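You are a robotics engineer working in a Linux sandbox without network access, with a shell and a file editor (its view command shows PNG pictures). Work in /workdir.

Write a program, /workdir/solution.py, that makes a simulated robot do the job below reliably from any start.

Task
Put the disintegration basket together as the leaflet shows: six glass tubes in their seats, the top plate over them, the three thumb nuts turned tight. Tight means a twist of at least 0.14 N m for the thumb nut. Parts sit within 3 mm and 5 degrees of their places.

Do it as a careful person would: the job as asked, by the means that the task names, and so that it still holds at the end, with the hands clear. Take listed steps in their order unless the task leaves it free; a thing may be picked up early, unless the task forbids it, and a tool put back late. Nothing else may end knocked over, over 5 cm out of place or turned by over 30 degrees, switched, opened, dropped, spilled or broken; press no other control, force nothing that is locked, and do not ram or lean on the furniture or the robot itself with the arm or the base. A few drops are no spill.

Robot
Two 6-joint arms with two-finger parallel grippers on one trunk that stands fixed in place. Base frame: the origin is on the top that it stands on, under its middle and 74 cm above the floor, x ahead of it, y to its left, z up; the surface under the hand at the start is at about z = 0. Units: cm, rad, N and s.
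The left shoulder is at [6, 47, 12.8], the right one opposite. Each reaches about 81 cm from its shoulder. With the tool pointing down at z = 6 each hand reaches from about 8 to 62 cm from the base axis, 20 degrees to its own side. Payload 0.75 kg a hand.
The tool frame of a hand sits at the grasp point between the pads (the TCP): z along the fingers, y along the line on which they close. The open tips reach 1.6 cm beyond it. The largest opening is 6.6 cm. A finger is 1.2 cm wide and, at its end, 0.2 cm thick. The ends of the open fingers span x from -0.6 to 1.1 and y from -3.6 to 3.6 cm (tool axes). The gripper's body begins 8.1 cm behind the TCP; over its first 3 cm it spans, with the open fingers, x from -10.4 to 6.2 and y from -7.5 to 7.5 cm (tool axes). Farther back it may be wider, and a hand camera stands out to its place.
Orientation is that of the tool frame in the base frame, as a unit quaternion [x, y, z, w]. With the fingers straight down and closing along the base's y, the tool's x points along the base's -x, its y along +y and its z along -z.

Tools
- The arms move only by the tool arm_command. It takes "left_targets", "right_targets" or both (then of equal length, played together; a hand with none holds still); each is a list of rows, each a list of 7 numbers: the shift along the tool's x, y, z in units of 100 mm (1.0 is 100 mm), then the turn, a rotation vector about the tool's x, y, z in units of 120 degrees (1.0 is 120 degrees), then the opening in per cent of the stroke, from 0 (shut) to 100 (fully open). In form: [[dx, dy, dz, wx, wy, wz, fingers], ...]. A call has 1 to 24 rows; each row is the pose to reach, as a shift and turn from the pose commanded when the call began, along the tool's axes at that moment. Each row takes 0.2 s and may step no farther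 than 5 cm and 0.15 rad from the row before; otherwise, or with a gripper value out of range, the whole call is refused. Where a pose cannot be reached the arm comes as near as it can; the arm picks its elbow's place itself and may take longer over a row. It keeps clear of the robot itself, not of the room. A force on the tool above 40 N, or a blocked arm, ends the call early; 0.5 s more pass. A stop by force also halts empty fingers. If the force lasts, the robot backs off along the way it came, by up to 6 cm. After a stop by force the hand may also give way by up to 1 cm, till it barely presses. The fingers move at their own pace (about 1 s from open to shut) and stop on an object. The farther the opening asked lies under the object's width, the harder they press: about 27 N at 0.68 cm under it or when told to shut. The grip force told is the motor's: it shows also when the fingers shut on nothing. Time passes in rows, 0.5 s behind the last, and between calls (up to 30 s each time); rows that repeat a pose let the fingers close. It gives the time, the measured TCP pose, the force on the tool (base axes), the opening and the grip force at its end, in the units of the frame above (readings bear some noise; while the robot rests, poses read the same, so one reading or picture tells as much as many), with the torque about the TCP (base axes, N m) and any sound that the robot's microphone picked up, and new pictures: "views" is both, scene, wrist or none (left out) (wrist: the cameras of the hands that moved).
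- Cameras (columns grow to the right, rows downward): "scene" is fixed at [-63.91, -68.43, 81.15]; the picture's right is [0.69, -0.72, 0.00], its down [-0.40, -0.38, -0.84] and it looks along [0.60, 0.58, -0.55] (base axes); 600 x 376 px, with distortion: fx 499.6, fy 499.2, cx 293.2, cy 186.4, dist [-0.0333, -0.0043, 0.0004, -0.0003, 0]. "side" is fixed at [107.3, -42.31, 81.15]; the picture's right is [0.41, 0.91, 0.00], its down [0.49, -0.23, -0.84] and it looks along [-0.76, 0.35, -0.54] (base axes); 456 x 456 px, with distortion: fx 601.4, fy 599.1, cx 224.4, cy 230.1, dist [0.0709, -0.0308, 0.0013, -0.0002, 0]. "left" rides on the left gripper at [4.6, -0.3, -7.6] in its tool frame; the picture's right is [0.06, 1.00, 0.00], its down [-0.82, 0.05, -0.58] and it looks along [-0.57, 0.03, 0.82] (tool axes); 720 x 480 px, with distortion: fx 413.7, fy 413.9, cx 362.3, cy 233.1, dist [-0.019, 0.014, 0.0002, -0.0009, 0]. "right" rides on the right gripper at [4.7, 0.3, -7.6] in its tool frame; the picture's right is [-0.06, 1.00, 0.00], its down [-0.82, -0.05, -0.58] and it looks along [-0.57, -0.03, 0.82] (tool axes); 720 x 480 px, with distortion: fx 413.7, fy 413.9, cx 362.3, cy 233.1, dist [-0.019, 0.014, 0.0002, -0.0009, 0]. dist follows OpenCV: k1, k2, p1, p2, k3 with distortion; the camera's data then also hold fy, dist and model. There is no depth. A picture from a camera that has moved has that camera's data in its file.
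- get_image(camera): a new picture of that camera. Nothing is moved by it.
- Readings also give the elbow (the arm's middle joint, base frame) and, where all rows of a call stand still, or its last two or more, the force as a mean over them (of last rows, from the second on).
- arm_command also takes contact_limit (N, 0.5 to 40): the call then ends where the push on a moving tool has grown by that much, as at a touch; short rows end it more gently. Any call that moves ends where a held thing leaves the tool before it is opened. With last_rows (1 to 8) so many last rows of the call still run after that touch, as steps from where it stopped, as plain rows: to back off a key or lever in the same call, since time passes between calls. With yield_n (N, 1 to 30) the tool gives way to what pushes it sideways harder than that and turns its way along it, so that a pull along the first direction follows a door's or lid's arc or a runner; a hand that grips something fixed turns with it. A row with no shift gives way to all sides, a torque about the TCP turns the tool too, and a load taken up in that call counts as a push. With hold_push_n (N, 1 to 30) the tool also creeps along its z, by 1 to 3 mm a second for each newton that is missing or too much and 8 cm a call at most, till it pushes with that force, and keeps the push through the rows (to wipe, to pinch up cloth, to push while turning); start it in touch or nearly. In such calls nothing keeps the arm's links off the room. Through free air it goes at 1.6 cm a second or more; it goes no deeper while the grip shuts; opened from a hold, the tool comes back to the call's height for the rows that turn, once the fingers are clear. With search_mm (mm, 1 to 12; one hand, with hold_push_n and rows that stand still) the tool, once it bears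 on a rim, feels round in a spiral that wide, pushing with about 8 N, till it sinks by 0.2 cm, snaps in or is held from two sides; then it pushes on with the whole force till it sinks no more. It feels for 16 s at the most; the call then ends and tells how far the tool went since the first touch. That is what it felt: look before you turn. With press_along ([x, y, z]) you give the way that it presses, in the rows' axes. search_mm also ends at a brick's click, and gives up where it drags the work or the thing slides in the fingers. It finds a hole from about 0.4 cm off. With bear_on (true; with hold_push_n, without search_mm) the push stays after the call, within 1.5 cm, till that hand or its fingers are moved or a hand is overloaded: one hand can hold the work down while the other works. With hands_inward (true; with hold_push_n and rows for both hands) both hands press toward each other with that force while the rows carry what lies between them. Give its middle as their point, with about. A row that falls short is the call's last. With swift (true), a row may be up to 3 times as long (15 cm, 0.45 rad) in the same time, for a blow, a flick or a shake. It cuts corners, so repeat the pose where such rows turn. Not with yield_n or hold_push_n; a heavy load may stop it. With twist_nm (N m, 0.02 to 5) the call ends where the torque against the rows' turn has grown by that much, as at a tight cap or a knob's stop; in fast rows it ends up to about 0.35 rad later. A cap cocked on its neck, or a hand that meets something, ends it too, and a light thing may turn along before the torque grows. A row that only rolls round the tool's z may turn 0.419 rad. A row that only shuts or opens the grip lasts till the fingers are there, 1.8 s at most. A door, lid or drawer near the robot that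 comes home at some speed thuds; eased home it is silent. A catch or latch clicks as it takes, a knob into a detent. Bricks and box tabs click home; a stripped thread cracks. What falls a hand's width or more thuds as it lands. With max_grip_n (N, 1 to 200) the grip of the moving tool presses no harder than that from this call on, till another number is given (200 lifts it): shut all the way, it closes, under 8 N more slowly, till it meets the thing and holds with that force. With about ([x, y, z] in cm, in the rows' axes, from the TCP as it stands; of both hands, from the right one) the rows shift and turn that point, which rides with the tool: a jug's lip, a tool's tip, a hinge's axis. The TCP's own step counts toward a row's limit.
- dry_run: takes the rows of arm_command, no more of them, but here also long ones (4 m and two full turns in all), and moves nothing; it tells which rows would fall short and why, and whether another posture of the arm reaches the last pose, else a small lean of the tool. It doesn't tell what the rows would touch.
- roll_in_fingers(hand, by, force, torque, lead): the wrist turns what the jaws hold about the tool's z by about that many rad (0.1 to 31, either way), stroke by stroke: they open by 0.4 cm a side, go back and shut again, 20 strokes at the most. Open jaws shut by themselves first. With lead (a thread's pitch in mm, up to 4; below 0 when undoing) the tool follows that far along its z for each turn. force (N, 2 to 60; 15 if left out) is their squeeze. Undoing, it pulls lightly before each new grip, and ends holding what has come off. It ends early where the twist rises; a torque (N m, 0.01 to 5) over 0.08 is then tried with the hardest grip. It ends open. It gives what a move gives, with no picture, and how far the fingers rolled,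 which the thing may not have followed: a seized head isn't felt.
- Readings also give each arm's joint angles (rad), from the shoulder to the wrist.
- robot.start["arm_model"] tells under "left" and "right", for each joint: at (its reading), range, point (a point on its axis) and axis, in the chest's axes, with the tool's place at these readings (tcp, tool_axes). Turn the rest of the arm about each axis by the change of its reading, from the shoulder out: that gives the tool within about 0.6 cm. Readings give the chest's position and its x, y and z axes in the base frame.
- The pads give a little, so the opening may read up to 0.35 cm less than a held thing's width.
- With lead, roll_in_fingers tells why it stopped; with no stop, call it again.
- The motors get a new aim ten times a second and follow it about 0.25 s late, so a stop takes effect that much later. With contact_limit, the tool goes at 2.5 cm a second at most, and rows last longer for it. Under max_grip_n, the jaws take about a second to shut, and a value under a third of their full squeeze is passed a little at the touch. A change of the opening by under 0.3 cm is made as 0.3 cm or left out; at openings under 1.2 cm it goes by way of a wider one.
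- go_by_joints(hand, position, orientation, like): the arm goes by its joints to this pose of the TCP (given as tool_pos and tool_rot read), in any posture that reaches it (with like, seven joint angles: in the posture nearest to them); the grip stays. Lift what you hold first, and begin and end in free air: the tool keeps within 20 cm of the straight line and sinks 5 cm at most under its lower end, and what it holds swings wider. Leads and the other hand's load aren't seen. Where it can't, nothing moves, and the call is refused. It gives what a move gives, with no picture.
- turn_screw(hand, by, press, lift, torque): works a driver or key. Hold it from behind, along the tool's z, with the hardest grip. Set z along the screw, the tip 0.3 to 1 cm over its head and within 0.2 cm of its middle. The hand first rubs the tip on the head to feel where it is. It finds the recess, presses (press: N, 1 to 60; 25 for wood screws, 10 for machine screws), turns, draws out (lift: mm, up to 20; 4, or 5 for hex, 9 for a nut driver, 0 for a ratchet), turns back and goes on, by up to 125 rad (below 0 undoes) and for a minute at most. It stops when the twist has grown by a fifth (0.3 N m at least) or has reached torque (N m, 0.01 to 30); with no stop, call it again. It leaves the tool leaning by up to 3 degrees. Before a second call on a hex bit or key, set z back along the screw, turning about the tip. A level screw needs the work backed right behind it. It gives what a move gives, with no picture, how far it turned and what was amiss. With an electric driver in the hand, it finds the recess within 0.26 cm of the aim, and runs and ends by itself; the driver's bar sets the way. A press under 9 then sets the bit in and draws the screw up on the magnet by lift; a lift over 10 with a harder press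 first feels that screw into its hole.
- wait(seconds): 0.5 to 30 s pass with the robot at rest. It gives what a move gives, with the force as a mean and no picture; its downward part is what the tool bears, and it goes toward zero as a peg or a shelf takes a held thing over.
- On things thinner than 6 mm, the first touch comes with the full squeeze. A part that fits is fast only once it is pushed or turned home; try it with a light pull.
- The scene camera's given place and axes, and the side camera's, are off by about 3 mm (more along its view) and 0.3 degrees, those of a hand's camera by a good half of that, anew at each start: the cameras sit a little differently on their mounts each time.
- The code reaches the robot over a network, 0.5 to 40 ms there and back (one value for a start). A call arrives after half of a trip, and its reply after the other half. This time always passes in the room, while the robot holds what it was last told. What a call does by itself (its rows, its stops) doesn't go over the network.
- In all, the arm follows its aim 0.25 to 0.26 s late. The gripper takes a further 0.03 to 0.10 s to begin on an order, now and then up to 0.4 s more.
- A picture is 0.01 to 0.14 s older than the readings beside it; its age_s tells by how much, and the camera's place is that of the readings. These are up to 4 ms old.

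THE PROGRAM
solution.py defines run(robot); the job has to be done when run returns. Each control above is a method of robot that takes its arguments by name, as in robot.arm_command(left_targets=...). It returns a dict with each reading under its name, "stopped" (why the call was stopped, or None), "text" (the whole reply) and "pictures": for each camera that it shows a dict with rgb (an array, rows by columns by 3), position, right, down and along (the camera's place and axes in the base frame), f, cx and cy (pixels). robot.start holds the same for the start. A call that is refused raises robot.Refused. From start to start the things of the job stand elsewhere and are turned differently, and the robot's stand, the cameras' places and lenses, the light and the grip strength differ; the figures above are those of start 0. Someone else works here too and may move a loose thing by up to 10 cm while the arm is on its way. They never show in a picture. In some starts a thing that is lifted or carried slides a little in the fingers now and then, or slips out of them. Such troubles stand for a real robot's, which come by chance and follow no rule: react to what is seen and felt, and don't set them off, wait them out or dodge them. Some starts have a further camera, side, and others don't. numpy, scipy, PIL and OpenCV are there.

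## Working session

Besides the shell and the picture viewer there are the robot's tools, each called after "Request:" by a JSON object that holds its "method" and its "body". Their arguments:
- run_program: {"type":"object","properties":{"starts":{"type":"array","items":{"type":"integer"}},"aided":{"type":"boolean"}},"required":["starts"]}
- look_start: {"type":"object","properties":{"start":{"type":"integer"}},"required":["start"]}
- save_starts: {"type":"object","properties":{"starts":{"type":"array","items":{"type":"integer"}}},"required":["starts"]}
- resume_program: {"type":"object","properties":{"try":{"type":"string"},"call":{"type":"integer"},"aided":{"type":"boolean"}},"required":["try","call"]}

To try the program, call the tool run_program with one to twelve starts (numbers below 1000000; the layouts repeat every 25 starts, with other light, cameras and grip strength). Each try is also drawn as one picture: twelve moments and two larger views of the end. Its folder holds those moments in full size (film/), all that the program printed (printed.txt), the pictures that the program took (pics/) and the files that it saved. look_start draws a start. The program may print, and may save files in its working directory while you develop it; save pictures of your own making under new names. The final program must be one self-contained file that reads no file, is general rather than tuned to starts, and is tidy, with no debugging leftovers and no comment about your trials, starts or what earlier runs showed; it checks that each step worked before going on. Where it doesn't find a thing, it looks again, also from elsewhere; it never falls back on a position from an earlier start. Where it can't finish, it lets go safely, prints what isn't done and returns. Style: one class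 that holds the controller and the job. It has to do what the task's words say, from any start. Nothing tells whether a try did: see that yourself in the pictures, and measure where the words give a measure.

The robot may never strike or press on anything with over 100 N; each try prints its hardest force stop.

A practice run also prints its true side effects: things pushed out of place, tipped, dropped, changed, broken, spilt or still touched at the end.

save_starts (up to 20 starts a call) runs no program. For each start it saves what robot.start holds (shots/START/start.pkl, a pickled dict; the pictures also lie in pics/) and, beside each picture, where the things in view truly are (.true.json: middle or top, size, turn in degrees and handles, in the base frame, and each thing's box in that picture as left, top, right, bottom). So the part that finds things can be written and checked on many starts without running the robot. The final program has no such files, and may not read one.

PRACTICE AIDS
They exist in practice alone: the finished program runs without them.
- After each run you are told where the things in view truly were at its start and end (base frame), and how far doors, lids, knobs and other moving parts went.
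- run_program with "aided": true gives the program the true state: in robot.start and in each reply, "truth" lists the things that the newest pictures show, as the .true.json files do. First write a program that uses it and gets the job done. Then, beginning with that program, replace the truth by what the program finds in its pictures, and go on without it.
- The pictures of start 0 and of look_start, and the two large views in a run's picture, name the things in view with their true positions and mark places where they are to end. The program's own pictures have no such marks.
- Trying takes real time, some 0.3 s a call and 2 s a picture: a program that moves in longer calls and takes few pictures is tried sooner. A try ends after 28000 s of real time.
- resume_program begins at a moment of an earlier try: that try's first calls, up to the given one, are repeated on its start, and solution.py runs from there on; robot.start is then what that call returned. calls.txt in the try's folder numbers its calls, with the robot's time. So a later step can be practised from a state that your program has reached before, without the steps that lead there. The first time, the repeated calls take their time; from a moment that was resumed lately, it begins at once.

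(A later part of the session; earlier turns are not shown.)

```bash
cd /workdir; cat src/p3_vision.py src/p4_parts.py
```

```text
# ---------------------------------------------------------------------------------- pictures

def make_view(picture):
    rgb = np.asarray(picture['rgb'], np.uint8)
    axes = np.array([picture['right'], picture['down'], picture['along']], float).T
    return Record(rgb=rgb, pose=pose(nearest_rotation(axes), picture['position']),
                  focal=np.array([picture['f'], picture.get('fy', picture['f'])]),
                  centre=np.array([picture['cx'], picture['cy']]),
                  dist=np.array(picture.get('dist', np.zeros(5)), float))


def layers(view):
    """Brightness, greenness and blueness of the picture, each lightly smoothed."""
    r, g, b = cv2.split(cv2.GaussianBlur(view.rgb.astype(np.float32), (0, 0), 0.7))
    colour = [cv2.GaussianBlur(c, (0, 0), 0.8) for c in (g - (r + b) / 2, b - r)]
    return cv2.merge([0.3 * r + 0.59 * g + 0.11 * b] + colour)


def to_pixels(view, points):
    """Pixel positions of points given in the camera's axes."""
    depth = np.maximum(points[..., 2], 0.5)
    x, y = points[..., 0] / depth, points[..., 1] / depth
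    r = np.minimum(x * x + y * y, 2.0)
    k1, k2, p1, p2, k3 = view.dist
    return np.stack([x * k + 2 * p1 * x * y + p2 * (r + 2 * x * x),
                     y * k + 2 * p2 * x * y + p1 * (r + 2 * y * y)], -1) * view.focal + view.centre


def project(view, points):
    return to_pixels(view, apply(inv(view.pose), points))


def rays(view, pixels):
    K = np.array([[view.focal[0], 0, view.centre[0]], [0, view.focal[1], view.centre[1]], [0, 0, 1]])
    xy = cv2.undistortPoints(np.reshape(pixels, (-1, 1, 2)).astype(float), K, view.dist)[:, 0]
    return np.c_[xy, np.ones(len(xy))] @ view.pose[:3, :3].T


def on_level(view, pixels, z):
    """Where the rays through these pixels meet the level z."""
    d = rays(view, pixels)
    eye = view.pose[:3, 3]
    return eye + d * ((z - eye[2]) / np.minimum(d[:, 2], -1e-3))[:, None]


def sample(image, pixels, outside=None):
    """Interpolated picture values at pixel positions of any shape."""
    flat = np.reshape(pixels, (-1, 2)).astype(np.float32)
    count = len(flat)
    grid = np.resize(flat, (count // 1024 + 1, 1024, 2))
    border = cv2.BORDER_REPLICATE if outside is None else cv2.BORDER_CONSTANT
    values = cv2.remap(image, grid, None, cv2.INTER_LINEAR, borderMode=border, borderValue=outside or 0)
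    return values.reshape(-1, *image.shape[2:])[:count].reshape(*np.shape(pixels)[:-1], *image.shape[2:])


def finger_mask(view):
    """True where the picture shows the room, False on the hand's own fingers and at the border."""
    mask = np.full(view.rgb.shape[:2], 255, np.uint8)
    for side in (-1, 1):
        corners = FINGER_HULL * (1, side, 1) + (0, side * view.opening / 2, 0)
        seen = apply(inv(view.mount), np.vstack([a + s * (b - a) for a, b in itertools.combinations(corners, 2)
                                                 for s in (0, 0.25, 0.5, 0.75, 1)]))
        seen = seen[seen[:, 2] > 1.5]
        cv2.fillConvexPoly(mask, cv2.convexHull(np.rint(to_pixels(view, seen)).astype(np.int32)), 0)
    return cv2.erode(mask, np.ones((9, 9), np.uint8), borderValue=0).astype(np.float32) / 255


def prepared(view):
    """The view with its layers and finger mask worked out."""
    if not hasattr(view, 'layers'):
        view.layers, view.free = layers(view), finger_mask(view)
    return view


# ------------------------------------------------------------------------------- edge models
# An edge model is an array with a row per point: position, outward normal, tangent, polarity
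# (+-1: brighter or darker outside, +-2: more or less green outside, 0: any change) and the number of its group.

def rim_edges(centre, radius, count, polarity=0, group=0):
    a = (np.arange(count) + 0.5) * 2 * np.pi / count
    out = np.c_[np.cos(a), np.sin(a), np.zeros(count)]
    return np.c_[centre + radius * out, out, np.cross(Z, out), np.tile((polarity, group), (count, 1))]


def side_edges(centre, radius, low, high, count, eye, polarity=0, group=0):
    """The two outlines of an upright cylinder as seen from eye."""
    to_eye = eye[:2] - np.asarray(centre)[:2]
    if norm(to_eye) < 1.5 * radius:
        return np.zeros((0, 11))
    rows = []
    for side in (-1, 1):
        out = polar(heading(to_eye) + side * np.arccos(radius / norm(to_eye)))
        rows += [np.r_[centre[:2] + radius * out[:2], z, out, Z, polarity, group] for z in np.linspace(low, high, count)]
    return np.array(rows)


def behind(points, eye, centre, radius, low, high):
    """Which points an upright cylinder hides from eye."""
    d = eye - points[:, :3]
    offset = points[:, :2] - np.asarray(centre)[:2]
    rise = np.where(np.abs(d[:, 2]) < 1e-6, 1e-6, d[:, 2])
    ends = np.sort(np.clip([(low - points[:, 2]) / rise, (high - points[:, 2]) / rise], 0, 1), axis=0)
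    t = np.clip(-(offset * d[:, :2]).sum(1) / ((d[:, :2] ** 2).sum(1) + 1e-9), ends[0], ends[1])
    return (norm(offset + t[:, None] * d[:, :2], axis=1) < radius) & (ends[1] > ends[0])


def mouth_edges(centre, count, group=0):
    """The green ring that the end of a tube shows."""
    return np.vstack([rim_edges(centre, TUBE_R, count, -2, group), rim_edges(centre, BORE_R, count, 2, group)])


def frame_edges(eye, filled=()):
    """Groups: 0 base rim, 1 empty seats, 2 posts, 3 studs, 10 + k the mouth of the tube in seat k."""
    seats = [polar(a, SEAT_RING) for a in SEAT_ANGLES]
    posts = [polar(a, POST_RING) for a in POST_ANGLES]
    E = np.vstack([rim_edges(FRAME_TOP * Z, DISC_R, 90, -1, 0)]
                  + [rim_edges(seat + SEAT_EDGE * Z, SEAT_R, 30, 1, 1) for k, seat in enumerate(seats) if k not in filled])
    for post in posts:
        E = E[~behind(E, eye, post, POST_R + 0.15, FRAME_TOP, POST_TOP + 0.1)]
    E = np.vstack([E] + [side_edges(p, POST_R, 2.2, SHOULDER - 0.4, 10, eye, 0, 2) for p in posts]
                  + [side_edges(p, STUD_R, SHOULDER + 0.6, POST_TOP - 0.3, 3, eye, 0, 3) for p in posts])
    for k in filled:
        E = E[~behind(E, eye, seats[k], TUBE_R + 0.12, FRAME_TOP, TUBE_TOP + 0.1)]
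    return np.vstack([E] + [mouth_edges(seats[k] + TUBE_TOP * Z, 24, 10 + k) for k in filled])


def plate_edges(eye):
    """Groups: 0 rim, 1 tube holes, 2 eyes for the studs, 3 stem."""
    E = np.vstack([rim_edges(PLATE_TOP * Z, DISC_R + 0.015, 90, -1, 0)]
                  + [rim_edges(polar(a, SEAT_RING, PLATE_TOP), HOLE_R, 30, 1, 1) for a in SEAT_ANGLES]
                  + [rim_edges(polar(a, POST_RING, PLATE_TOP), EYE_R, 12, 1, 2) for a in POST_ANGLES])
    E = E[~behind(E, eye, 0 * Z, STEM_R + 0.15, PLATE_TOP, STEM_TOP + 0.1)]
    return np.vstack([E, side_edges(0 * Z, STEM_R, 1.8, STEM_TOP - 0.4, 8, eye, 0, 3)])


# ------------------------------------------------------------------------------ edge fitting

def edges_in_picture(view, M, E):
    """Pixels and outward picture normals of the model's points; M takes the model to the camera."""
    P = apply(M, E[:, :3])
    pixels = to_pixels(view, P)
    outward = to_pixels(view, P + 0.01 * E[:, 3:6] @ M[:3, :3].T) - pixels
    along = to_pixels(view, P + 0.01 * E[:, 6:9] @ M[:3, :3].T) - pixels
    normals = unit(np.c_[along[:, 1], -along[:, 0]])
    return pixels, normals * np.where((normals * outward).sum(1) < 0, -1, 1)[:, None]


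def edge_strength(view, pixels, normals, polarity, offsets):
    """How steeply the picture changes across each edge point, at these offsets along its normal."""
    step = offsets[1] - offsets[0]
    s = np.r_[offsets[0] - step, offsets, offsets[-1] + step]
    line = pixels[:, None] + s[None, :, None] * normals[:, None]
    along = np.c_[-normals[:, 1], normals[:, 0]][:, None]
    profile = sum(sample(view.layers, line + k * along) for k in (-1, 0, 1)) / 3
    slope = (profile[:, 2:] - profile[:, :-2]) / (2 * step)
    polarity = polarity[:, None]
    return np.select([polarity == 0, np.abs(polarity) == 1], [norm(slope * (1, 2.5, 0.8), axis=2), slope[..., 0] * polarity],
                     1.5 * slope[..., 1] * polarity)


def search_edges(view, pixels, normals, polarity, reach):
    """The offset to the picture's edge for each point, and whether one was found."""
    s = np.arange(-reach - 0.5, reach + 0.51, 0.5)
    d = edge_strength(view, pixels, normals, polarity, s)
    middle = d[:, 1:-1]
    peak = (middle >= d[:, :-2]) & (middle > d[:, 2:]) & (middle > 1.5)
    merit = np.where(peak, np.sqrt(np.clip(middle, 0, 20)) * np.exp(-0.5 * (s[1:-1] / (0.8 * reach)) ** 2), 0)
    k, i = merit.argmax(1) + 1, np.arange(len(d))
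    a, b, c = d[i, k - 1], d[i, k], d[i, k + 1]
    return s[k] + 0.5 * np.clip(0.5 * (a - c) / np.minimum(a - 2 * b + c, -1e-6), -1, 1), merit.max(1) > 0


def visible_edges(view, T, model):
    M = inv(view.pose) @ T
    E = model(inv(M)[:3, 3])
    if len(E) == 0:
        return M, E, np.zeros((0, 2)), np.zeros((0, 2))
    pixels, normals = edges_in_picture(view, M, E)
    seen = sample(view.free, pixels, 0) > 0.5
    return M, E[seen], pixels[seen], normals[seen]


FREE = np.array([0.2, 0.2, 0.2, 5, 5, 5])
LEVEL = np.array([0.003, 0.003, 0.2, 5, 5, 0.05])


def fit_model(views, T, model, reaches=(6, 4, 3, 2, 2), slack=FREE):
    """Fit an edge model to the views, starting at pose T.

    slack is how far the pose may plausibly lie from T: turns about and shifts along its own axes.
    """
    start, prior = T, np.diag(1.0 / np.asarray(slack, float) ** 2)
    result = Record(pose=T, score=0.0, count=0, groups={}, information=prior)
    for reach in reaches:
        rows = []
        for view in views:
            M, E, pixels, normals = visible_edges(prepared(view), T, model)
            if len(E):
                offset, found = search_edges(view, pixels, normals, E[:, 9], reach)
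                slopes = [((to_pixels(view, apply(M @ nudge(d), E[:, :3])) - pixels) * normals).sum(1) / 1e-4
                          for d in np.eye(6) * 1e-4]
                rows.append(np.c_[np.array(slopes).T, offset, found, E[:, 10]])
        if not rows:
            return result
        rows = np.vstack(rows)
        J, offset, found, group = rows[:, :6], rows[:, 6], rows[:, 7] > 0, rows[:, 8]
        moved = difference(inv(start) @ T, np.eye(4))
        step = np.zeros(6)
        for _ in range(6):
            weight = found / (1 + ((offset - J @ step) / (0.35 * reach)) ** 2) ** 2
            information = J.T @ (J * weight[:, None])
            step = np.linalg.solve(information + prior, J.T @ (weight * offset) - prior @ moved)
        T = T @ nudge(step)
        good = found & (np.abs(offset - J @ step) < 1.0)
        result = Record(pose=T, score=good.mean(), count=len(good), information=information,
                        groups={int(g): good[group == g].mean() for g in np.unique(group)})
    return result


def slide_model(views, T, model, shifts):
    """The merit of the model at each of these shifts (base axes) from pose T."""
    total, count = np.zeros(len(shifts)), 0
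    for view in views:
        M, E, _, normals = visible_edges(prepared(view), T, model)
        if len(E) == 0:
            continue
        if not hasattr(view, 'slopes'):
            smooth = cv2.GaussianBlur(view.layers, (0, 0), 1.2)[..., 0]
            slope = cv2.merge([cv2.Sobel(smooth, cv2.CV_32F, *d) / 8 for d in ((1, 0), (0, 1))])
            view.slopes = slope * (view.free / (norm(slope, axis=2) + 1.5))[..., None]
        points = apply(M, E[:, :3])[None] + (shifts @ view.pose[:3, :3])[:, None]
        across = (sample(view.slopes, to_pixels(view, points), 0) * normals).sum(2)
        total += np.where(E[:, 9] == 0, 1.3 * np.abs(across) - 0.3, across * E[:, 9]).sum(1)
        count += len(E)
    return total / max(count, 20)


def square_grid(half, step):
    a = np.arange(-half, half + 1e-6, step)
    return np.array([(x, y, 0.0) for x in a for y in a])


def around(point, half):
    return point[0] - half, point[1] - half, point[0] + half, point[1] + half


def straight_edges(a, b, count, outward, polarity=0, group=0):
    a, b = np.asarray(a, float), np.asarray(b, float)
    points = a + ((np.arange(count) + 0.5) / count)[:, None] * (b - a)
    return np.c_[points, np.tile(np.r_[outward, unit(b - a), polarity, group], (count, 1))]


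def see_fingertips(views):
    """Where the point between the fingertips lies in the camera's axes, from pictures with the fingers wide open."""
    outline = np.vstack([straight_edges((0.9, 0.38, 1.2), (1.5, 1.5, -1.6), 14, (1, 0, 0.5), 1),
                         straight_edges((0.73, 0, TIP), (-0.05, 0, TIP + 0.01), 8, -Y, 1),
                         straight_edges((-0.3, 0.04, 1.18), (-1.29, 0.31, -1.57), 14, -Y, 1)])
    outline[:, 1] += STROKE / 2
    outline = np.vstack([outline, outline * np.r_[np.tile((1, -1, 1), 3), 1, 1]])
    bare = [Record(**{**vars(prepared(v)), 'pose': v.mount, 'free': np.ones_like(v.free)}) for v in views]
    shifts = np.array(list(itertools.product(np.arange(-0.54, 0.55, 0.06), repeat=3)))
    start = pose(None, shifts[slide_model(bare[:4], pose(), lambda eye: outline, shifts).argmax()])
    fit = fit_model(bare, start, lambda eye: outline, (6, 4, 2, 2), [0.0003] * 3 + [0.3] * 3)
    return apply(inv(bare[0].pose) @ fit.pose, (PAD_X, 0, TIP)) if fit.score > 0.6 else None


# --------------------------------------------------------------------------- frame and plate

def top_down(view, z, area, step):
    """Pixel positions of a grid on level z that covers area = (x0, y0, x1, y1), and their visibility."""
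    x, y = np.meshgrid(np.arange(area[0], area[2], step), np.arange(area[1], area[3], step))
    points = apply(inv(view.pose), np.stack([x, y, np.full_like(x, z)], -1))
    pixels = to_pixels(view, points).astype(np.float32)
    return pixels, sample(prepared(view).free, pixels, 0) * (points[..., 2] > 3)


def peaks(image, spacing, least, most):
    """Column, row and value of the strongest local maxima."""
    image = image.astype(np.float32)
    rows, columns = np.nonzero((image >= cv2.dilate(image, np.ones((2 * spacing + 1,) * 2))) & (image > least))
    order = np.argsort(-image[rows, columns])[:most]
    return [(columns[i], rows[i], image[rows[i], columns[i]]) for i in order]


def disc_candidates(view, z, area, step=0.125):
    """Places and turns at which a disc with six holes shows on level z."""
    pixels, seen = top_down(view, z, area, step)
    image = cv2.GaussianBlur(sample(view.layers, pixels)[..., 0], (0, 0), 1.2)
    gx, gy = (cv2.Sobel(image, cv2.CV_32F, *d) / 8 for d in ((1, 0), (0, 1)))
    scale = (seen / (np.hypot(gx, gy) + 1.5)).astype(np.float32)
    half = int(DISC_R / step) + 2
    yaws = np.radians(np.arange(0, 60, 7.5))
    merits = []
    for yaw in yaws:
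        E = np.vstack([rim_edges(0 * Z, DISC_R, 120, -1)]
                      + [rim_edges(polar(a + yaw, SEAT_RING), SEAT_R, 40, 1) for a in SEAT_ANGLES])
        cells = np.rint(E[:, :2] / step).astype(int) + half
        merit = 0
        for axis, slope in enumerate((gx, gy)):
            kernel = np.zeros((2 * half + 1,) * 2, np.float32)
            np.add.at(kernel, (cells[:, 1], cells[:, 0]), E[:, 3 + axis] * E[:, 9] / len(E))
            merit = merit + cv2.filter2D(slope * scale, -1, kernel, borderType=cv2.BORDER_CONSTANT)
        merits.append(merit)
    merits = np.array(merits)
    return [(area[0] + c * step, area[1] + r * step, yaws[merits[:, r, c].argmax()])
            for c, r, _ in peaks(merits.max(0), half // 2, 0.3, 4)]


def find_disc(view, kind, area, z=0.0):
    """The best fit of the frame or the top plate standing near level z within area, or None."""
    model, top = (frame_edges, FRAME_TOP) if kind == 'frame' else (plate_edges, PLATE_TOP)
    best = None
    for x, y, yaw in disc_candidates(view, z + top, area):
        flat = fit_model([view], flat_pose(x, y, z, yaw), lambda eye: (E := model(eye))[E[:, 10] < 2], (8, 6, 4, 3, 2))
        for extra in (0, np.pi / 3) if flat.score > 0.5 else ():
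            fit = fit_model([view], flat.pose @ flat_pose(0, 0, 0, extra), model, (4, 3, 2, 2))
            fit.merit = min(fit.score, fit.groups.get(2, 0))
            if fit.merit > 0.55 and fit.count > 150 and fit.pose[2, 2] > 0.93 and (not best or fit.merit > best.merit):
                best = fit
    return best


def tube_edges(eye):
    """Groups: 0 and 1 the outer and inner edge of the end that faces the eye, 2 sides, 3 the other end."""
    near, far = (TUBE_L, 0.0) if eye[2] > TUBE_L / 2 else (0.0, TUBE_L)
    rims = [rim_edges(near * Z, TUBE_R, 36, -2, 0), rim_edges(near * Z, BORE_R, 36, 2, 1), rim_edges(far * Z, TUBE_R, 36, 0, 3)]
    rims[2] = rims[2][(rims[2][:, 3:6] * (eye - rims[2][:, :3])).sum(1) > 0]
    return np.vstack(rims + [side_edges(0 * Z, TUBE_R, 0.4, TUBE_L - 0.4, 16, eye, 0, 2)])


def nut_edges(eye):
    """Groups: 0 the rim of the top face, 1 the threaded hole."""
    return np.vstack([rim_edges(NUT_H * Z, NUT_R - 0.08, 36, 0, 0), rim_edges(NUT_H * Z, THREAD_R, 16, 1, 1)])
```

```bash
cd /workdir; cat src/p5_control.py src/p6_seeing.py
```

```text
class Trouble(Exception):
    """A step did not work and has to be tried afresh."""


class BasketJob:
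    """The controller of both arms, and the job."""

    def __init__(self, robot):
        self.robot = robot
        start = robot.start
        self.arms = {}
        for hand in HANDS:
            chain = make_chain(start['arm_model'][hand], np.array(start['chest position']))
            seen = make_view(start['pictures'][hand] if hand in start['pictures']
                             else robot.get_image(camera=hand)['pictures'][hand])
            self.arms[hand] = Record(
                chain=chain, q=chain.at.copy(), bias=np.zeros(6), fingers=STROKE, load=None, in_step=False,
                given_mount=inv(chain.tool) @ seen.pose, offsets=np.zeros(6), mount_error=np.zeros(6), tip_seen=None)
        self.note(start)
        for arm in self.arms.values():
            arm.aim = arm.q - SAG * gravity_load(arm.chain, arm.q)
        self.random = np.random.default_rng(0)
        self.frame = None
        self.parts = []
        self.boards = []
        self.leaflet = leaflet_solids(flat_pose(30, 0, 0), 64)
        self.unexplored = [block(pose(), (-12, -44, 0), (38, 44, 10))]

    # ------------------------------------------------------------------------------ the arms

    def note(self, reply):
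        """Take the readings of a reply."""
        for hand, arm in self.arms.items():
            q = np.array(reply[hand + '_joint angles'])[JOINTS]
            T, axes, points = forward(arm.chain, q)
            J = jacobian(T, axes, points)[3:]
            arm.q = q + J.T @ np.linalg.solve(J @ J.T + 100 * np.eye(3), reply[hand + '_tool_pos'] - T[:3, 3])
            arm.opening = reply[hand + '_opening']
            arm.force = np.array(reply[hand + '_contact_force'])
            arm.twist = -T[:3, 2] @ reply[hand + '_ft_torque']
        return reply

    def tool(self, hand, q=None):
        """The calibrated pose of the tool."""
        arm = self.arms[hand]
        return forward(arm.chain, (arm.q if q is None else q) + arm.offsets)[0]

    def mount(self, hand):
        """The calibrated pose of the hand's camera in the tool frame."""
        arm = self.arms[hand]
        return arm.given_mount @ nudge(arm.mount_error)

    def shoulder(self, hand):
        return self.arms[hand].chain.points[1]

    def outward(self, hand, point):
        """The heading from the arm's shoulder to the point."""
        return heading(np.asarray(point)[:2] - self.shoulder(hand)[:2])

    def solve(self, hand, T, seed=None, spare=0.1):
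        """Joint readings at which the tool has the pose T, with spare angle to limits and stretched joints, or None."""
        arm = self.arms[hand]
        q = posture(arm.chain, T) if seed is None else inverse(arm.chain, T, seed + arm.offsets)
        if q is None:
            return None
        q = q - arm.offsets
        low = np.maximum(arm.chain.limits[:, 0], (-9, -9, 0.2, -2.3, 0.2, -9))
        high = np.minimum(arm.chain.limits[:, 1], (9, 9, 9, 2.3, 9, 9))
        return q if (q > low + spare).all() and (q < high - spare).all() else None

    def line(self, hand, goal, step=1.0, start=None):
        """Joint readings along the straight way to goal, or None where the arm cannot follow it."""
        q = self.arms[hand].q if start is None else start
        begin = self.tool(hand, q)
        way = difference(goal, begin)
        count = int(max(norm(way[3:]) / step, norm(way[:3]) / 0.1)) + 1
        path = []
        for k in range(1, count + 1):
            ahead = self.solve(hand, blend(begin, goal, k / count), q, 0.0)
            if ahead is None or np.abs(ahead - q).max() > 0.6:
                return None
            path.append(q := ahead)
        return path

    def sweep(self, hand, start, goal, step=3.0):
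        """Joint readings along the straight way in joint space."""
        coarse = [self.tool(hand, start + s * (goal - start)) for s in np.linspace(0, 1, 7)]
        ways = np.array([difference(b, a) for a, b in zip(coarse, coarse[1:])])
        count = int(6 * max(norm(ways[:, 3:], axis=1).max() / step, norm(ways[:, :3], axis=1).max() / 0.125)) + 1
        return [start + (goal - start) * k / count for k in range(1, count + 1)]

    def resting_aim(self, hand, q):
        """The motors' aim that holds the arm at q with no friction at work."""
        arm = self.arms[hand]
        return q + arm.bias - SAG * gravity_load(arm.chain, q)

    def follow(self, hand, path, learn=True, **options):
        """Drive through a list of joint readings, leading each joint by its sag and friction."""
        arm = self.arms[hand]
        aims, q, aim = [], arm.q, arm.aim
        sense = np.zeros(6)
        for ahead in path:
            moving = np.abs(ahead - q) > 0.0007
            sense = np.where(moving, np.sign(ahead - q), sense)
            aim = np.where(sense != 0, self.resting_aim(hand, ahead) + sense * DEAD_BAND, aim)
            aims.append(aim)
            q = np.where(moving, ahead, q)
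        self.send(hand, aims + [aim], **options)
        if learn:
            arm.bias = np.clip(arm.bias + np.where(sense != 0, 0.6 * np.clip(path[-1] - arm.q, -0.03, 0.03), 0), -0.05, 0.05)

    def send(self, hand, aims, **options):
        """Send motor aims as rows of arm_command."""
        arm = self.arms[hand]
        begin = last = forward(arm.chain, arm.aim)[0]
        steps = []
        for aim in aims:
            goal = forward(arm.chain, aim)[0]
            way = difference(goal, last)
            count = int(max(norm(way[3:]) / 4.8, norm(way[:3]) / 0.145)) + 1
            steps += [blend(last, goal, k / count) for k in range(1, count + 1)]
            last = goal
        arm.aim = aims[-1]
        for first in range(0, len(steps), 24):
            moves = [inv(begin) @ T for T in steps[first:first + 24]]
            self.command(hand, [(M, arm.fingers) for M in moves], **options)
            begin = begin @ moves[-1]

    def command(self, hand, moves, **options):
        """One call of arm_command; each move is a pose in the tool frame and an opening."""
        arm = self.arms[hand]
        rows = [[*map(float, np.r_[M[:3, 3] / 10, turn_vector(M[:3, :3]) / np.radians(120), 100 * width / STROKE])]
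                for M, width in moves]
        try:
            stopped = self.note(self.robot.arm_command(**{hand + '_targets': rows}, **options))['stopped']
        except self.robot.Refused as refusal:
            stopped = str(refusal)
        if stopped:
            arm.aim, arm.in_step = arm.q.copy(), False
            raise Trouble(stopped)

    def jump(self, hand, q):
        """Go by joints to these readings; this also makes the motors' aim known exactly."""
        arm = self.arms[hand]
        aim = q - SAG * gravity_load(arm.chain, q) + np.sign(q - arm.q) * DEAD_BAND
        T = forward(arm.chain, aim)[0]
        try:
            reply = self.note(self.robot.go_by_joints(
                hand=hand, position=T[:3, 3].tolist(), orientation=Rotation.from_matrix(T[:3, :3]).as_quat().tolist(),
                like=np.insert(aim, 2, 0.0).tolist()))
        except self.robot.Refused:
            return
        arm.in_step = not reply['stopped']
        arm.aim, arm.bias = aim if arm.in_step else arm.q.copy(), np.zeros(6)

    def move(self, hand, goal, step=1.0, **options):
        """Move the tool straight to a pose."""
        path = self.line(hand, goal, step)
        if path is None:
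            raise Trouble('a pose is out of reach')
        self.follow(hand, path, **options)

    def settle(self, hand, goal, within=0.05, point=(0, 0, 0), height=0.15, tries=7):
        """Move to a pose and correct until the given point of the tool lies close to its place."""
        for _ in range(tries):
            now = self.tool(hand)
            miss = apply(goal, point) - apply(now, point)
            if norm(miss[:2]) < within and abs(miss[2]) < height and norm(difference(goal, now)[:3]) < 0.015:
                break
            self.move(hand, goal)
            within *= 1.1

    def grip(self, hand, width):
        """Set the fingers to a width, with the arm at ease so that it does not creep; gives the opening reached."""
        arm = self.arms[hand]
        self.send(hand, [self.resting_aim(hand, arm.q)])
        arm.fingers = float(np.clip(width, 0, STROKE))
        self.command(hand, [(np.eye(4), arm.fingers)] * 3)
        return arm.opening

    # ------------------------------------------------------------------------- keeping clear

    def obstacles(self, hand, skip=()):
        """The solids that this hand has to keep clear of, leaving out its load and the parts in skip."""
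        solids = [TABLE] + MAST + self.leaflet + self.unexplored + [solid for board in self.boards for solid in board]
        skip = [*skip] + [arm.load for arm in self.arms.values()]
        for part in self.parts:
            if not any(part is other for other in skip):
                solids += part_solids(part)
        for name, arm in self.arms.items():
            base = flat_pose(*self.shoulder(name)[:2], 0)
            solids += [cylinder(base, 11.0, 0, 2.5), cylinder(base, 7.5, 0, 16)]
            if name != hand:
                solids += arm_solids(arm.chain, arm.q + arm.offsets, arm.opening)
        return solids

    def skin(self, hand, opening=None, loaded=True):
        """The points of the hand and of its load, in tool axes, with the room that each needs."""
        arm = self.arms[hand]
        points = hand_points(max(arm.opening, arm.fingers) if opening is None else opening)
        if arm.load is None or not loaded:
            return points
        carried = apply(arm.load.held, PART_SKIN[arm.load.kind])
        return np.vstack([points, np.c_[carried, np.full(len(carried), 0.4)]])

    def room(self, hand, postures, skin, solids):
        """The least spare room that hand and forearm have in these postures."""
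        arm = self.arms[hand]
        points, needs = [], []
        for q in postures:
            T, _, joints = forward(arm.chain, q + arm.offsets)
            points += [apply(T, skin[:, :3]), np.linspace(joints[2], joints[4], 8)]
            needs += [skin[:, 3], np.full(8, 5.0)]
        return (distances(np.vstack(points), solids) - np.concatenate(needs)).min()

    def route(self, hand, goal):
        """A clear way to the posture goal as a list of joint readings, or None."""
        start = self.arms[hand].q
        skin, solids = self.skin(hand), self.obstacles(hand)
        ends = [min(0.5, self.room(hand, [q], skin, solids) - 0.1) for q in (start, goal)]

        def raised(q, height):
            T = self.tool(hand, q)
            inward = polar(self.outward(hand, T[:3, 3]), -1.0)
            tries = (self.solve(hand, shifted(T, height * (Z + back * inward)), q) for back in (0, 0.4, 0.8))
            return next((found for found in tries if found is not None), None)

        def detours():
            yield []
            for height in (4, 8, 13):
                first, last = raised(start, height), raised(goal, height)
                yield from ([first], [last], [first, last])
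            home = self.home(hand)
            yield from ([home], [raised(start, 6), home], [home, raised(goal, 6)], [raised(start, 8), home, raised(goal, 8)])
            for _ in range(25):
                middle = (start + goal + home) / 3 + self.random.normal(0, (0.3, 0.2, 0.2, 0.4, 0.2, 0.8))
                yield [raised(start, 5), self.solve(hand, self.tool(hand, middle), middle), raised(goal, 5)]

        for vias in detours():
            if any(via is None for via in vias):
                continue
            stops = [start, *vias, goal]
            legs = list(zip(stops, stops[1:]))
            needs = [min([0.5] + ends[:1] * (a is start) + ends[1:] * (b is goal)) for a, b in legs]
            if all(self.room(hand, self.sweep(hand, a, b, 1.5), skin, solids) >= need for (a, b), need in zip(legs, needs)):
                return [q for a, b in legs for q in self.sweep(hand, a, b) + [b]][:-1]
        return None

    def travel(self, hand, goal, opening=None):
        """Go to a posture round all that is known to stand in the way."""
        arm = self.arms[hand]
        if opening is not None:
            arm.fingers = opening
        path = None if goal is None else self.route(hand, goal)
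        if path is None:
            raise Trouble('there is no clear way for the arm')
        self.follow(hand, path)
        if not arm.in_step and self.room(hand, [goal], self.skin(hand), self.obstacles(hand)) > 1.0:
            self.jump(hand, goal)

    def home(self, hand):
        """The posture in which the arm waits, high over its own side."""
        shoulder = self.shoulder(hand)
        way = -np.sign(shoulder[1]) * 0.75
        return self.solve(hand, pose(downward(way), (*(shoulder + polar(way, 19))[:2], 27)))

    def park(self, hand):
        if np.abs(self.arms[hand].q - self.home(hand)).max() > 0.15:
            self.travel(hand, self.home(hand))

    def effort(self, hand, q):
        """How far the posture is from the present one and from easy ones."""
        return (0.3 * norm(q - self.arms[hand].q) + 0.3 * abs(q[3]) + 0.15 * abs(q[5])
                + 3 * max(0.6 - q[2], 0) + 3 * max(0.7 - q[4], 0))

    # -------------------------------------------------------------------------------- looking

    def look(self, hand):
        """A new picture of the hand's camera, with the calibrated pose of the camera."""
        arm = self.arms[hand]
        view = make_view(self.robot.get_image(camera=hand)['pictures'][hand])
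        q = inverse(arm.chain, view.pose @ inv(arm.given_mount), arm.q)
        if q is not None:
            arm.q = q
        view.hand, view.q, view.opening = hand, arm.q.copy(), arm.opening
        return self.place_view(view)

    def place_view(self, view):
        view.mount = self.mount(view.hand)
        view.tool = self.tool(view.hand, view.q)
        view.pose = view.tool @ view.mount
        return view

    def viewpoint(self, hand, target, distance, yaw, pitch=0.0, angle=0.42):
        """The tool pose that shows target at this distance, angle away from the tool's z."""
        R = downward(yaw, pitch)
        sight = R @ (-np.sin(angle), 0, np.cos(angle))
        return pose(R, np.asarray(target) - distance * sight - R @ self.mount(hand)[:3, 3])

    def observe(self, hand, target, distance, swing=0.0, pitch=0.0, angle=0.42, opening=STROKE):
        """Take a picture of target from as near to the wished viewpoint as there is room; None if there is none."""
        arm = self.arms[hand]
        opening = None if arm.load else opening
        skin, solids = self.skin(hand, opening), self.obstacles(hand)
        changes = itertools.product((0, 0.5, -0.5, 1.0, -1.0, 1.6, -1.6, 2.4, -2.4), (0, -0.2, 0.2, -0.4, 0.4, -0.65), (0, 3, 7))
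        for turned, tipped, farther in sorted(changes, key=lambda c: abs(c[0]) + 2 * abs(c[1]) + 0.25 * c[2]):
            yaw = self.outward(hand, target) + swing + turned
            q = self.solve(hand, self.viewpoint(hand, target, distance + farther, yaw, pitch + tipped, angle), spare=0.15)
            if q is not None and self.room(hand, [q], skin, solids) > 0.7:
                self.travel(hand, q, opening)
                return self.look(hand)
        return None

    # --------------------------------------------------------------------------- calibration

    def calibrate(self):
        """Calibrate both arms on pictures of the frame, again if it has moved meanwhile."""
        for attempt in range(3):
            sightings = []
            for hand in HANDS:
                sightings += self.sight_frame(hand, sightings, 0.25 * attempt)
                self.park(hand)
            place, misfit = self.adjust_arms(sightings)
            if misfit < 1.3:
                break
        self.frame = Record(kind='frame', pose=place)
        self.parts.append(self.frame)

    def sight_frame(self, hand, earlier, swing):
        """Fitted pictures of the frame from all round."""
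        side = np.sign(self.shoulder(hand)[1])
        views, sightings = [], []
        guess = earlier[-1].pose if earlier else None
        for spot in ((20, 0, 1), (20, 8 * side, 1), (20, -8 * side, 1), (12, 0, 1), (28, 0, 1)):
            view = self.observe(hand, spot if guess is None else guess[:3, 3], 30, swing, 0.1)
            fit = view and find_disc(view, 'frame', (2, -24, 40, 24))
            if fit:
                break
        else:
            raise Trouble('the basket frame was not found')
        guess = fit.pose if guess is None else guess
        for turned, pitch, distance in ((0, 0, 23), (1.2, 0, 22), (0.6, -0.35, 24), (0, 0.3, 21), (-0.6, -0.35, 24),
                                        (-1.3, 0, 22), (0, -0.45, 27), (None, 0, 0)):
            if fit:
                thirds = round(wrap(heading(guess[:3, 0]) - heading(fit.pose[:3, 0])) / (2 * np.pi / 3))
                fit = fit_model([view], fit.pose @ flat_pose(0, 0, 0, thirds * 2 * np.pi / 3), frame_edges, (2, 2))
                spread = inv(fit.information) + np.diag([0.0015] * 3 + [0.03] * 3) ** 2
                sightings.append(Record(hand=hand, q=view.q, pose=fit.pose, seen=inv(view.pose) @ fit.pose,
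                                        weight=np.linalg.cholesky(inv(spread)).T))
                views.append(view)
            if turned is not None:
                centre = sightings[-1].pose[:3, 3] * (1, 1, 0) + Z
                view = self.observe(hand, centre, distance, side * turned + swing, pitch, 0.45)
                fit = view and find_disc(view, 'frame', around(centre, 9))
        self.arms[hand].tip_seen = see_fingertips(views)
        return sightings

    def adjust_arms(self, sightings):
        """Find each arm's joint offsets and camera mount that make all sightings agree; gives the frame's pose."""
        guess = sightings[-1].pose
        spread = np.array([0.04, 0.015, 0.015, 0.06, 0.03, 0.05] + [0.003] * 3 + [0.15] * 3)

        def place(x):
            return flat_pose(guess[0, 3] + x[24], guess[1, 3] + x[25], 0, heading(guess[:3, 0]) + x[26])

        def misfit(x):
            out = []
            for k, (hand, arm) in enumerate(self.arms.items()):
                errors = x[12 * k:12 * k + 12]
                mount = arm.given_mount @ nudge(errors[6:])
                for s in sightings:
                    if s.hand == hand:
                        seen = forward(arm.chain, s.q + errors[:6])[0] @ mount @ s.seen
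                        out.append(s.weight @ difference(inv(seen) @ place(x), np.eye(4)))
                out.append(errors / spread)
                if arm.tip_seen is not None:
                    out.append((apply(mount, arm.tip_seen) - (PAD_X, 0, TIP)) / 0.01)
            return np.concatenate(out)

        scale = np.r_[spread, spread, 1, 1, 0.05]
        x = least_squares(misfit, np.zeros(27), x_scale=scale, max_nfev=5).x
        result = least_squares(misfit, x, x_scale=scale, loss='soft_l1', f_scale=2.0, max_nfev=5)
        for k, arm in enumerate(self.arms.values()):
            arm.offsets, arm.mount_error = result.x[12 * k:12 * k + 6], result.x[12 * k + 6:12 * k + 12]
        return place(result.x), np.sqrt(np.mean(result.fun ** 2))
```

```bash
cd /workdir; cat dev/harness.py dev/lay.py dev/mont.py dev/exp10.py dev/use.sh dev/build.sh; python3 dev/lay.py
```

```text
import pickle, time, os
import numpy as np
class Proxy:
    """logs every call; pictures are not kept (they lie in pics/)"""
    def __init__(s,robot,name='log.pkl'):
        s.r=robot; s.start=robot.start; s.Refused=robot.Refused; s.n=0; s.f=open(name,'wb'); s.truth=robot.start.get('truth'); s.t0=time.time(); s.clock=0
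        s.put(('start',{},s.slim(robot.start)))
    def slim(s,r):
        r=dict(r)
        if 'pictures' in r: r['pictures']={c:{k:v for k,v in p.items() if k!='rgb'} for c,p in r['pictures'].items()}
        return r
    def put(s,x): pickle.dump(x,s.f); s.f.flush()
    def __getattr__(s,name):
        def call(**k):
            try: r=getattr(s.r,name)(**k)
            except s.Refused as e:
                s.put((name,k,dict(refused=str(e)))); raise
            s.n+=1; s.put((name,k,s.slim(r))); s.clock=r.get('clock',s.clock)
            if r.get('truth'): s.truth=r['truth']
            return r
        return call
def load(f):
    out=[]
    with open(f,'rb') as h:
        while True:
            try: out.append(pickle.load(h))
            except EOFError: return out
def slimview(v):
    import copy
    v=copy.copy(v)
    for a in ('layers','free','slopes'):
        if hasattr(v,a): delattr(v,a)
    return v
def save(j,R,tag,**extra):
    d={k:v for k,v in j.__dict__.items() if k!='robot'}
    pickle.dump((d,extra),open(f'ck_{tag}.pkl','wb')); print('checkpoint',tag,'call',R.n)
def restore(cls,R,path):
    j=cls.__new__(cls); d,extra=pickle.load(open(path,'rb')); j.__dict__.update(d); j.robot=R
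    return j,extra
def overlay(v,T,model,im=None):
    import main,cv2
    im=v.rgb[:,:,::-1].copy() if im is None else im
    M,E,px,n=main.visible_edges(main.prepared(v),T,model)
    if len(E):
        off,ok=main.search_edges(v,px,n,E[:,9],2)
        for p,g in zip(px,ok&(abs(off)<1)): im[int(round(p[1])),int(round(p[0]))]=(0,255,0) if g else (0,0,255)
    return im
def pack(v):
    import cv2
    v=slimview(v); v.png=cv2.imencode('.png',v.rgb)[1]; del v.rgb; return v
def unpack(v):
    import cv2
    if not hasattr(v,'rgb'): v.rgb=cv2.imdecode(v.png,1)
    return v
def true_pose(t):
    """pose of a part from its truth record (axis direction unknown for tilted ones)"""
    import main
    c=np.array(t['centre']); h={'basket tube':3.9,'thumb nut':.6,'basket top plate':2.35,'basket frame':4.6}[t['name']]
    R=main.turn(np.radians(t['yaw'])*main.Z)
    return main.pose(R,c-h*main.Z)
def true_foot(L):
    import main
    t=[t for t in L if 'leaf' in t['name']][0]; y=np.radians(t['yaw']+90); c=np.array(t['centre'])*(1,1,0)
    return main.flat_pose(*(c-9.65*main.polar(y)),y)
import json,glob,pickle,numpy as np
def layout(s):
    th={}
    for f in glob.glob(f'/workdir/shots/{s%25}/pics/*.true.json'):
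        for t in json.load(open(f))['things']: th[(t['name'],tuple(t['centre']))]=t
    return [th[k] for k in sorted(th)]
if __name__=='__main__':
  for s in range(25):
    L=layout(s); f=lambda t:'(%.0f,%.0f,%.1f%s)'%(*t['centre'],'' if t['tilt']==0 else ' t%d'%t['tilt'])
    g=lambda n:' '.join(f(t) for t in L if t['name']==n)
    print(s,'F',g('basket frame'),'P',g('basket top plate'),'N',g('thumb nut'),'| T',g('basket tube'),'| L',[(round(t['centre'][0]),round(t['centre'][1]),round(t['yaw'])) for t in L if 'leaf' in t['name']])
  print(set(t['name'] for s in range(25) for t in layout(s)))
  print([t for t in layout(6) if t['name']=='thumb nut'])
import sys,cv2,numpy as np
def mont(files,out,cols=2,scale=1.0,crop=None,label=True):
    ims=[]
    for f in files:
        im=cv2.imread(f) if isinstance(f,str) else f
        if crop: im=im[crop[1]:crop[3],crop[0]:crop[2]]
        im=cv2.resize(im,None,fx=scale,fy=scale,interpolation=cv2.INTER_CUBIC if scale>1 else cv2.INTER_AREA)
        if label and isinstance(f,str): cv2.putText(im,f[-34:],(4,14),0,0.45,(0,255,255),1)
        ims.append(im)
    h=max(i.shape[0] for i in ims);w=max(i.shape[1] for i in ims)
    rows=(len(ims)+cols-1)//cols
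    M=np.zeros((rows*h,cols*w,3),np.uint8)
    for k,i in enumerate(ims): M[k//cols*h:k//cols*h+i.shape[0],k%cols*w:k%cols*w+i.shape[1]]=i
    cv2.imwrite(out,M)
if __name__=='__main__':
    mont(sys.argv[4:],sys.argv[1],int(sys.argv[2]),float(sys.argv[3]))
from main import *
from harness import *
import lay,re,os,time
np.set_printoptions(precision=2,suppress=True,linewidth=200)
def run(robot):
    R=Proxy(robot); j=BasketJob(R); s=int(re.findall(r'start(\d+)',os.getcwd())[0]); L=lay.layout(s); V=[]
    look=j.look
    def logged(h):
        v=look(h); v.tag=j.tag; V.append(v); return v
    j.look=logged; j.tag='cal'
    for h in HANDS: j.travel(h,j.home(h),STROKE)
    j.calibrate(); del j.look; save(j,R,'cal'); j.look=logged
    F=[t for t in L if t['name']=='basket frame'][0]
    print('err',j.frame.pose[:2,3]-F['centre'][:2],len(V),[a.tip_seen is not None for a in j.arms.values()],R.n)
    for h,sg in (('left',1),('right',-1)):
        j.tag='survey'
        for x,y in ((26,13),(26,33),(13,32),(0,24),(12,14)):
            if j.observe(h,(x,y*sg,2),32,0,0.15) is None: print('no view',h,x,y)
        for t in L:
            c=np.array(t['centre'])
            if c[1]*sg<0: continue
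            j.unexplored=[block(pose(),(-12,-44,0),(38,44,9 if sg>0 else 5.8))]; j.leaflet=leaflet_solids(true_foot(L))
            j.tag=('close',t)
            if t['name']=='basket tube' and t['tilt']>0: j.observe(h,c,20,0,0.1)
            if t['name']=='thumb nut':
                j.observe(h,c,16,0,0,0.35)
                if t['tilt']>0: j.observe(h,c,16,1.3,0,0.35); j.observe(h,c,16,-0.6,-0.4,0.35)
        j.park(h)
    pickle.dump([pack(j.place_view(v)) for v in V],open('views.pkl','wb'))
#!/bin/bash
cd /workdir; dev/build.sh; printf "import sys; sys.path.insert(0,'/workdir/dev')\nfrom $1 import run\n" > solution.py
#!/bin/bash
cd /workdir; cat src/p*.py > dev/main.py; python3 -c "import ast;ast.parse(open('dev/main.py').read())"
0 F (19,6,4.6) P (24,-14,3.2) N (8,-32,0.6) (16,-21,1.4) (22,-31,1.0 t90) | T (10,35,3.9) (15,24,4.7) (17,14,1.8 t81) (18,31,4.7) (20,25,4.7) (24,25,4.7) | L [(49, 0, -101)]
1 F (24,10,4.6) P (18,-11,3.2) N (14,-31,0.6) (18,-27,1.4) (21,-22,1.4) | T (12,33,1.7 t83) (15,29,4.7) (16,14,1.2 t90) (21,34,4.7) (31,31,1.3 t90) (31,38,1.2 t90) | L [(43, 0, -93)]
2 F (21,4,4.6) P (18,-14,3.2) N (10,-26,0.6) (23,-24,1.4) (24,-29,1.4) | T (13,18,3.9) (14,35,4.7) (18,28,4.7) (21,18,3.9) (30,40,1.2 t90) (32,36,1.2 t90) | L [(46, 6, -78)]
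3 F (20,-3,4.6) P (19,-21,3.2) N (9,-29,1.4) (10,-17,1.4) (19,-35,1.4) | T (9,33,3.9) (12,20,4.7) (14,15,3.9) (14,29,4.7) (18,22,4.7) (22,15,3.9) | L [(44, 2, -104)]
4 F (22,2,4.6) P (16,-18,3.2) N (2,-34,0.6) (17,-29,1.4) (18,-33,1.4) | T (3,33,3.9) (5,13,1.3 t90) (8,23,4.7) (15,34,3.9) (20,34,3.9) (21,10,1.9 t80) | L [(40, -2, -91)]
5 F (23,9,4.6) P (23,-12,3.2) N (11,-34,0.6) (13,-19,1.4) (21,-24,1.4) | T (8,28,1.2 t90) (9,34,3.9) (20,27,4.7) (22,18,3.9) (23,32,4.7) (23,39,3.9) | L [(45, 8, -99)]
6 F (15,5,4.6) P (14,-19,3.2) N (5,-31,0.6 t180) (15,-36,0.6) (19,-33,1.4) | T (3,18,1.2 t90) (4,27,3.9) (13,18,4.7) (17,22,4.7) (18,36,1.2 t90) (19,18,4.7) | L [(44, 2, -108)]
7 F (18,10,4.6) P (27,-18,3.2) N (8,-28,0.6) (12,-14,0.6) (25,-30,1.4) | T (15,18,3.9) (17,27,4.7) (18,38,3.9) (25,18,3.9) (26,30,4.7) (27,39,3.9) | L [(43, 11, -84)]
8 F (15,4,4.6) P (22,-18,3.2) N (17,-39,0.6) (20,-28,1.4) (21,-32,1.4) | T (9,28,1.2 t90) (16,18,4.7) (19,26,4.7) (24,24,4.7) (24,10,1.3 t90) (25,34,3.9) | L [(47, 6, -108)]
9 F (25,-1,4.6) P (25,-21,3.2) N (17,-27,1.4) (17,-38,1.4) (23,-38,1.4) | T (9,20,1.3 t90) (9,29,3.9) (18,13,4.7) (21,18,4.7) (23,8,3.9) (31,26,1.2 t90) | L [(44, -4, -93)]
10 F (25,-6,4.6) P (24,-19,3.1 t9) N (18,-38,1.0 t90) (19,-41,0.6) (35,-36,0.6) | T (8,32,3.9) (16,8,3.9) (22,17,4.7) (24,25,4.7) (25,8,3.9) (29,32,1.3 t90) | L [(44, -11, -95)]
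11 F (24,-7,4.6) P (17,-25,3.2) N (11,-34,0.6) (24,-40,1.4) (26,-34,1.4) | T (9,18,1.2 t90) (14,32,3.9) (14,9,3.9) (24,19,4.7) (27,8,3.9) (30,32,1.3 t90) | L [(44, -11, -94)]
12 F (15,-5,4.6) P (13,-29,3.1 t10) N (18,-40,1.4) (23,-28,1.4) (27,-37,1.4) | T (8,17,1.3 t90) (9,25,3.9) (14,20,4.7) (19,33,1.2 t90) (24,18,4.7) (24,8,3.9) | L [(48, -13, -71)]
13 F (20,-3,4.6) P (11,-19,3.2) N (8,-34,1.4) (14,-27,1.4) (18,-35,1.4) | T (3,31,3.9) (11,12,3.9) (19,18,4.7) (19,29,4.7) (21,34,3.9) (21,13,3.9) | L [(42, -3, -96)]
14 F (21,6,4.6) P (22,-10,3.2) N (17,-32,0.6) (20,-30,0.6 t180) (25,-27,1.4) | T (8,34,3.9) (18,14,1.2 t90) (20,34,4.7) (21,39,3.9) (24,28,4.7) (25,18,3.9) | L [(46, 10, -79)]
15 F (17,4,4.6) P (18,-12,3.2) N (18,-34,0.6) (26,-18,1.4) (26,-31,0.6) | T (15,24,4.7) (16,18,3.9) (19,32,2.1 t90) (23,14,1.2 t90) (24,26,4.7) (26,30,2.0 t90) | L [(48, -1, -99)]
16 F (22,3,4.6) P (24,-13,3.2) N (7,-24,0.6) (14,-19,1.4) (24,-29,1.4) | T (10,33,3.9) (16,26,4.7) (18,18,3.9) (21,36,4.7) (24,19,3.9) (30,43,1.3 t90) | L [(47, -4, -77)]
17 F (15,1,4.6) P (22,-25,3.2) N (8,-31,0.6) (20,-36,1.4) (26,-34,1.4) | T (8,21,1.2 t90) (18,29,4.7) (19,34,3.9) (25,13,3.9) (25,26,4.7) (29,18,2.7 t66) | L [(41, 9, -94)]
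18 F (21,-0,4.6) P (23,-19,3.2) N (10,-31,0.6) (22,-36,0.6) (24,-30,1.4) | T (8,25,1.3 t90) (13,34,3.9) (17,15,4.7) (20,24,4.7) (24,13,3.9) (30,21,1.2 t90) | L [(43, 6, -92)]
19 F (16,6,4.6) P (24,-14,3.2) N (14,-31,1.4) (24,-32,1.4) (25,-27,1.4) | T (8,31,3.9) (14,26,4.7) (15,21,4.7) (22,28,4.7) (25,36,4.7) (26,18,3.9) | L [(44, -2, -84)]
20 F (20,2,4.6) P (9,-16,3.2) N (3,-29,0.6) (15,-36,0.6) (16,-29,1.4) | T (2,34,3.9) (4,22,1.2 t90) (11,15,4.7) (17,18,4.7) (17,26,4.7) (26,23,1.2 t90) | L [(44, 4, -94)]
21 F (25,-10,4.6) P (27,-24,3.2) N (11,-34,0.6) (17,-28,1.4) (22,-37,1.4) | T (10,6,1.3 t90) (14,32,1.2 t90) (18,13,4.7) (24,18,4.7) (31,14,1.3 t90) (31,29,1.2 t90) | L [(45, 3, -91)]
22 F (14,8,4.6) P (13,-16,3.0 t9) N (6,-30,0.6) (24,-24,1.4) (24,-18,1.4) | T (9,27,1.2 t90) (10,32,3.9) (15,18,3.9) (18,31,4.7) (24,34,4.7) (32,27,1.2 t90) | L [(46, -7, -92)]
23 F (16,-5,4.6) P (20,-19,3.2) N (2,-29,0.6) (10,-19,1.4) (15,-31,1.4) | T (-9,26,1.3 t90) (5,21,1.3 t90) (16,18,4.7) (19,29,4.7) (20,12,3.9) (21,23,4.7) | L [(39, 9, -91)]
24 F (16,3,4.6) P (16,-16,2.9 t8) N (4,-30,0.6) (21,-26,1.4) (21,-32,1.4) | T (-1,34,3.9) (17,10,1.9 t80) (17,34,3.9) (20,21,4.7) (22,34,3.9) (23,10,1.2 t90) | L [(44, -5, -99)]
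{'basket frame', 'lens wipe box', 'basket tube holder', 'basket tube', 'thumb nut', 'top plate holder', 'label tape roll', 'basket top plate', 'basket leaflet'}
[{'name': 'thumb nut', 'centre': [5.3, -30.6, 0.6], 'size': [2.0, 1.9, 1.2], 'yaw': -127.0, 'tilt': 180, 'foot_top_z': [0.0, 1.2]}, {'name': 'thumb nut', 'centre': [14.9, -36.4, 0.6], 'size': [2.0, 1.9, 1.2], 'yaw': 82.0, 'tilt': 0, 'foot_top_z': [0.0, 1.2]}, {'name': 'thumb nut', 'centre': [19.4, -32.6, 1.4], 'size': [2.0, 1.9, 1.2], 'yaw': -87.0, 'tilt': 0, 'foot_top_z': [0.8, 2.0]}]
```

```bash
cd /workdir; ls runs/017_start17 runs/017_start17/pics | head -70; cat runs/017_start17/printed.txt | head -40
```

```text
runs/017_start17:
calls.txt
ck_cal.pkl
film
film.png
log.pkl
pics
printed.txt
solution.py
views.pkl

runs/017_start17/pics:
000_left.json
000_left.png
000_right.json
000_right.png
000_scene.json
000_scene.png
000_side.json
000_side.png
007_left.json
007_left.png
010_left.json
010_left.png
012_left.json
012_left.png
014_left.json
014_left.png
017_left.json
017_left.png
019_left.json
019_left.png
021_left.json
021_left.png
024_left.json
024_left.png
028_right.json
028_right.png
030_right.json
030_right.png
032_right.json
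032_right.png
035_right.json
035_right.png
037_right.json
037_right.png
039_right.json
039_right.png
042_right.json
042_right.png
044_right.json
044_right.png
048_left.json
048_left.png
050_left.json
050_left.png
053_left.json
053_left.png
055_left.json
055_left.png
057_left.json
057_left.png
060_left.json
060_left.png
062_left.json
062_left.png
066_right.json
066_right.png
068_right.json
068_right.png
checkpoint cal call 38
err [ 1.16 -0.02] 16 [True, True] 38
```

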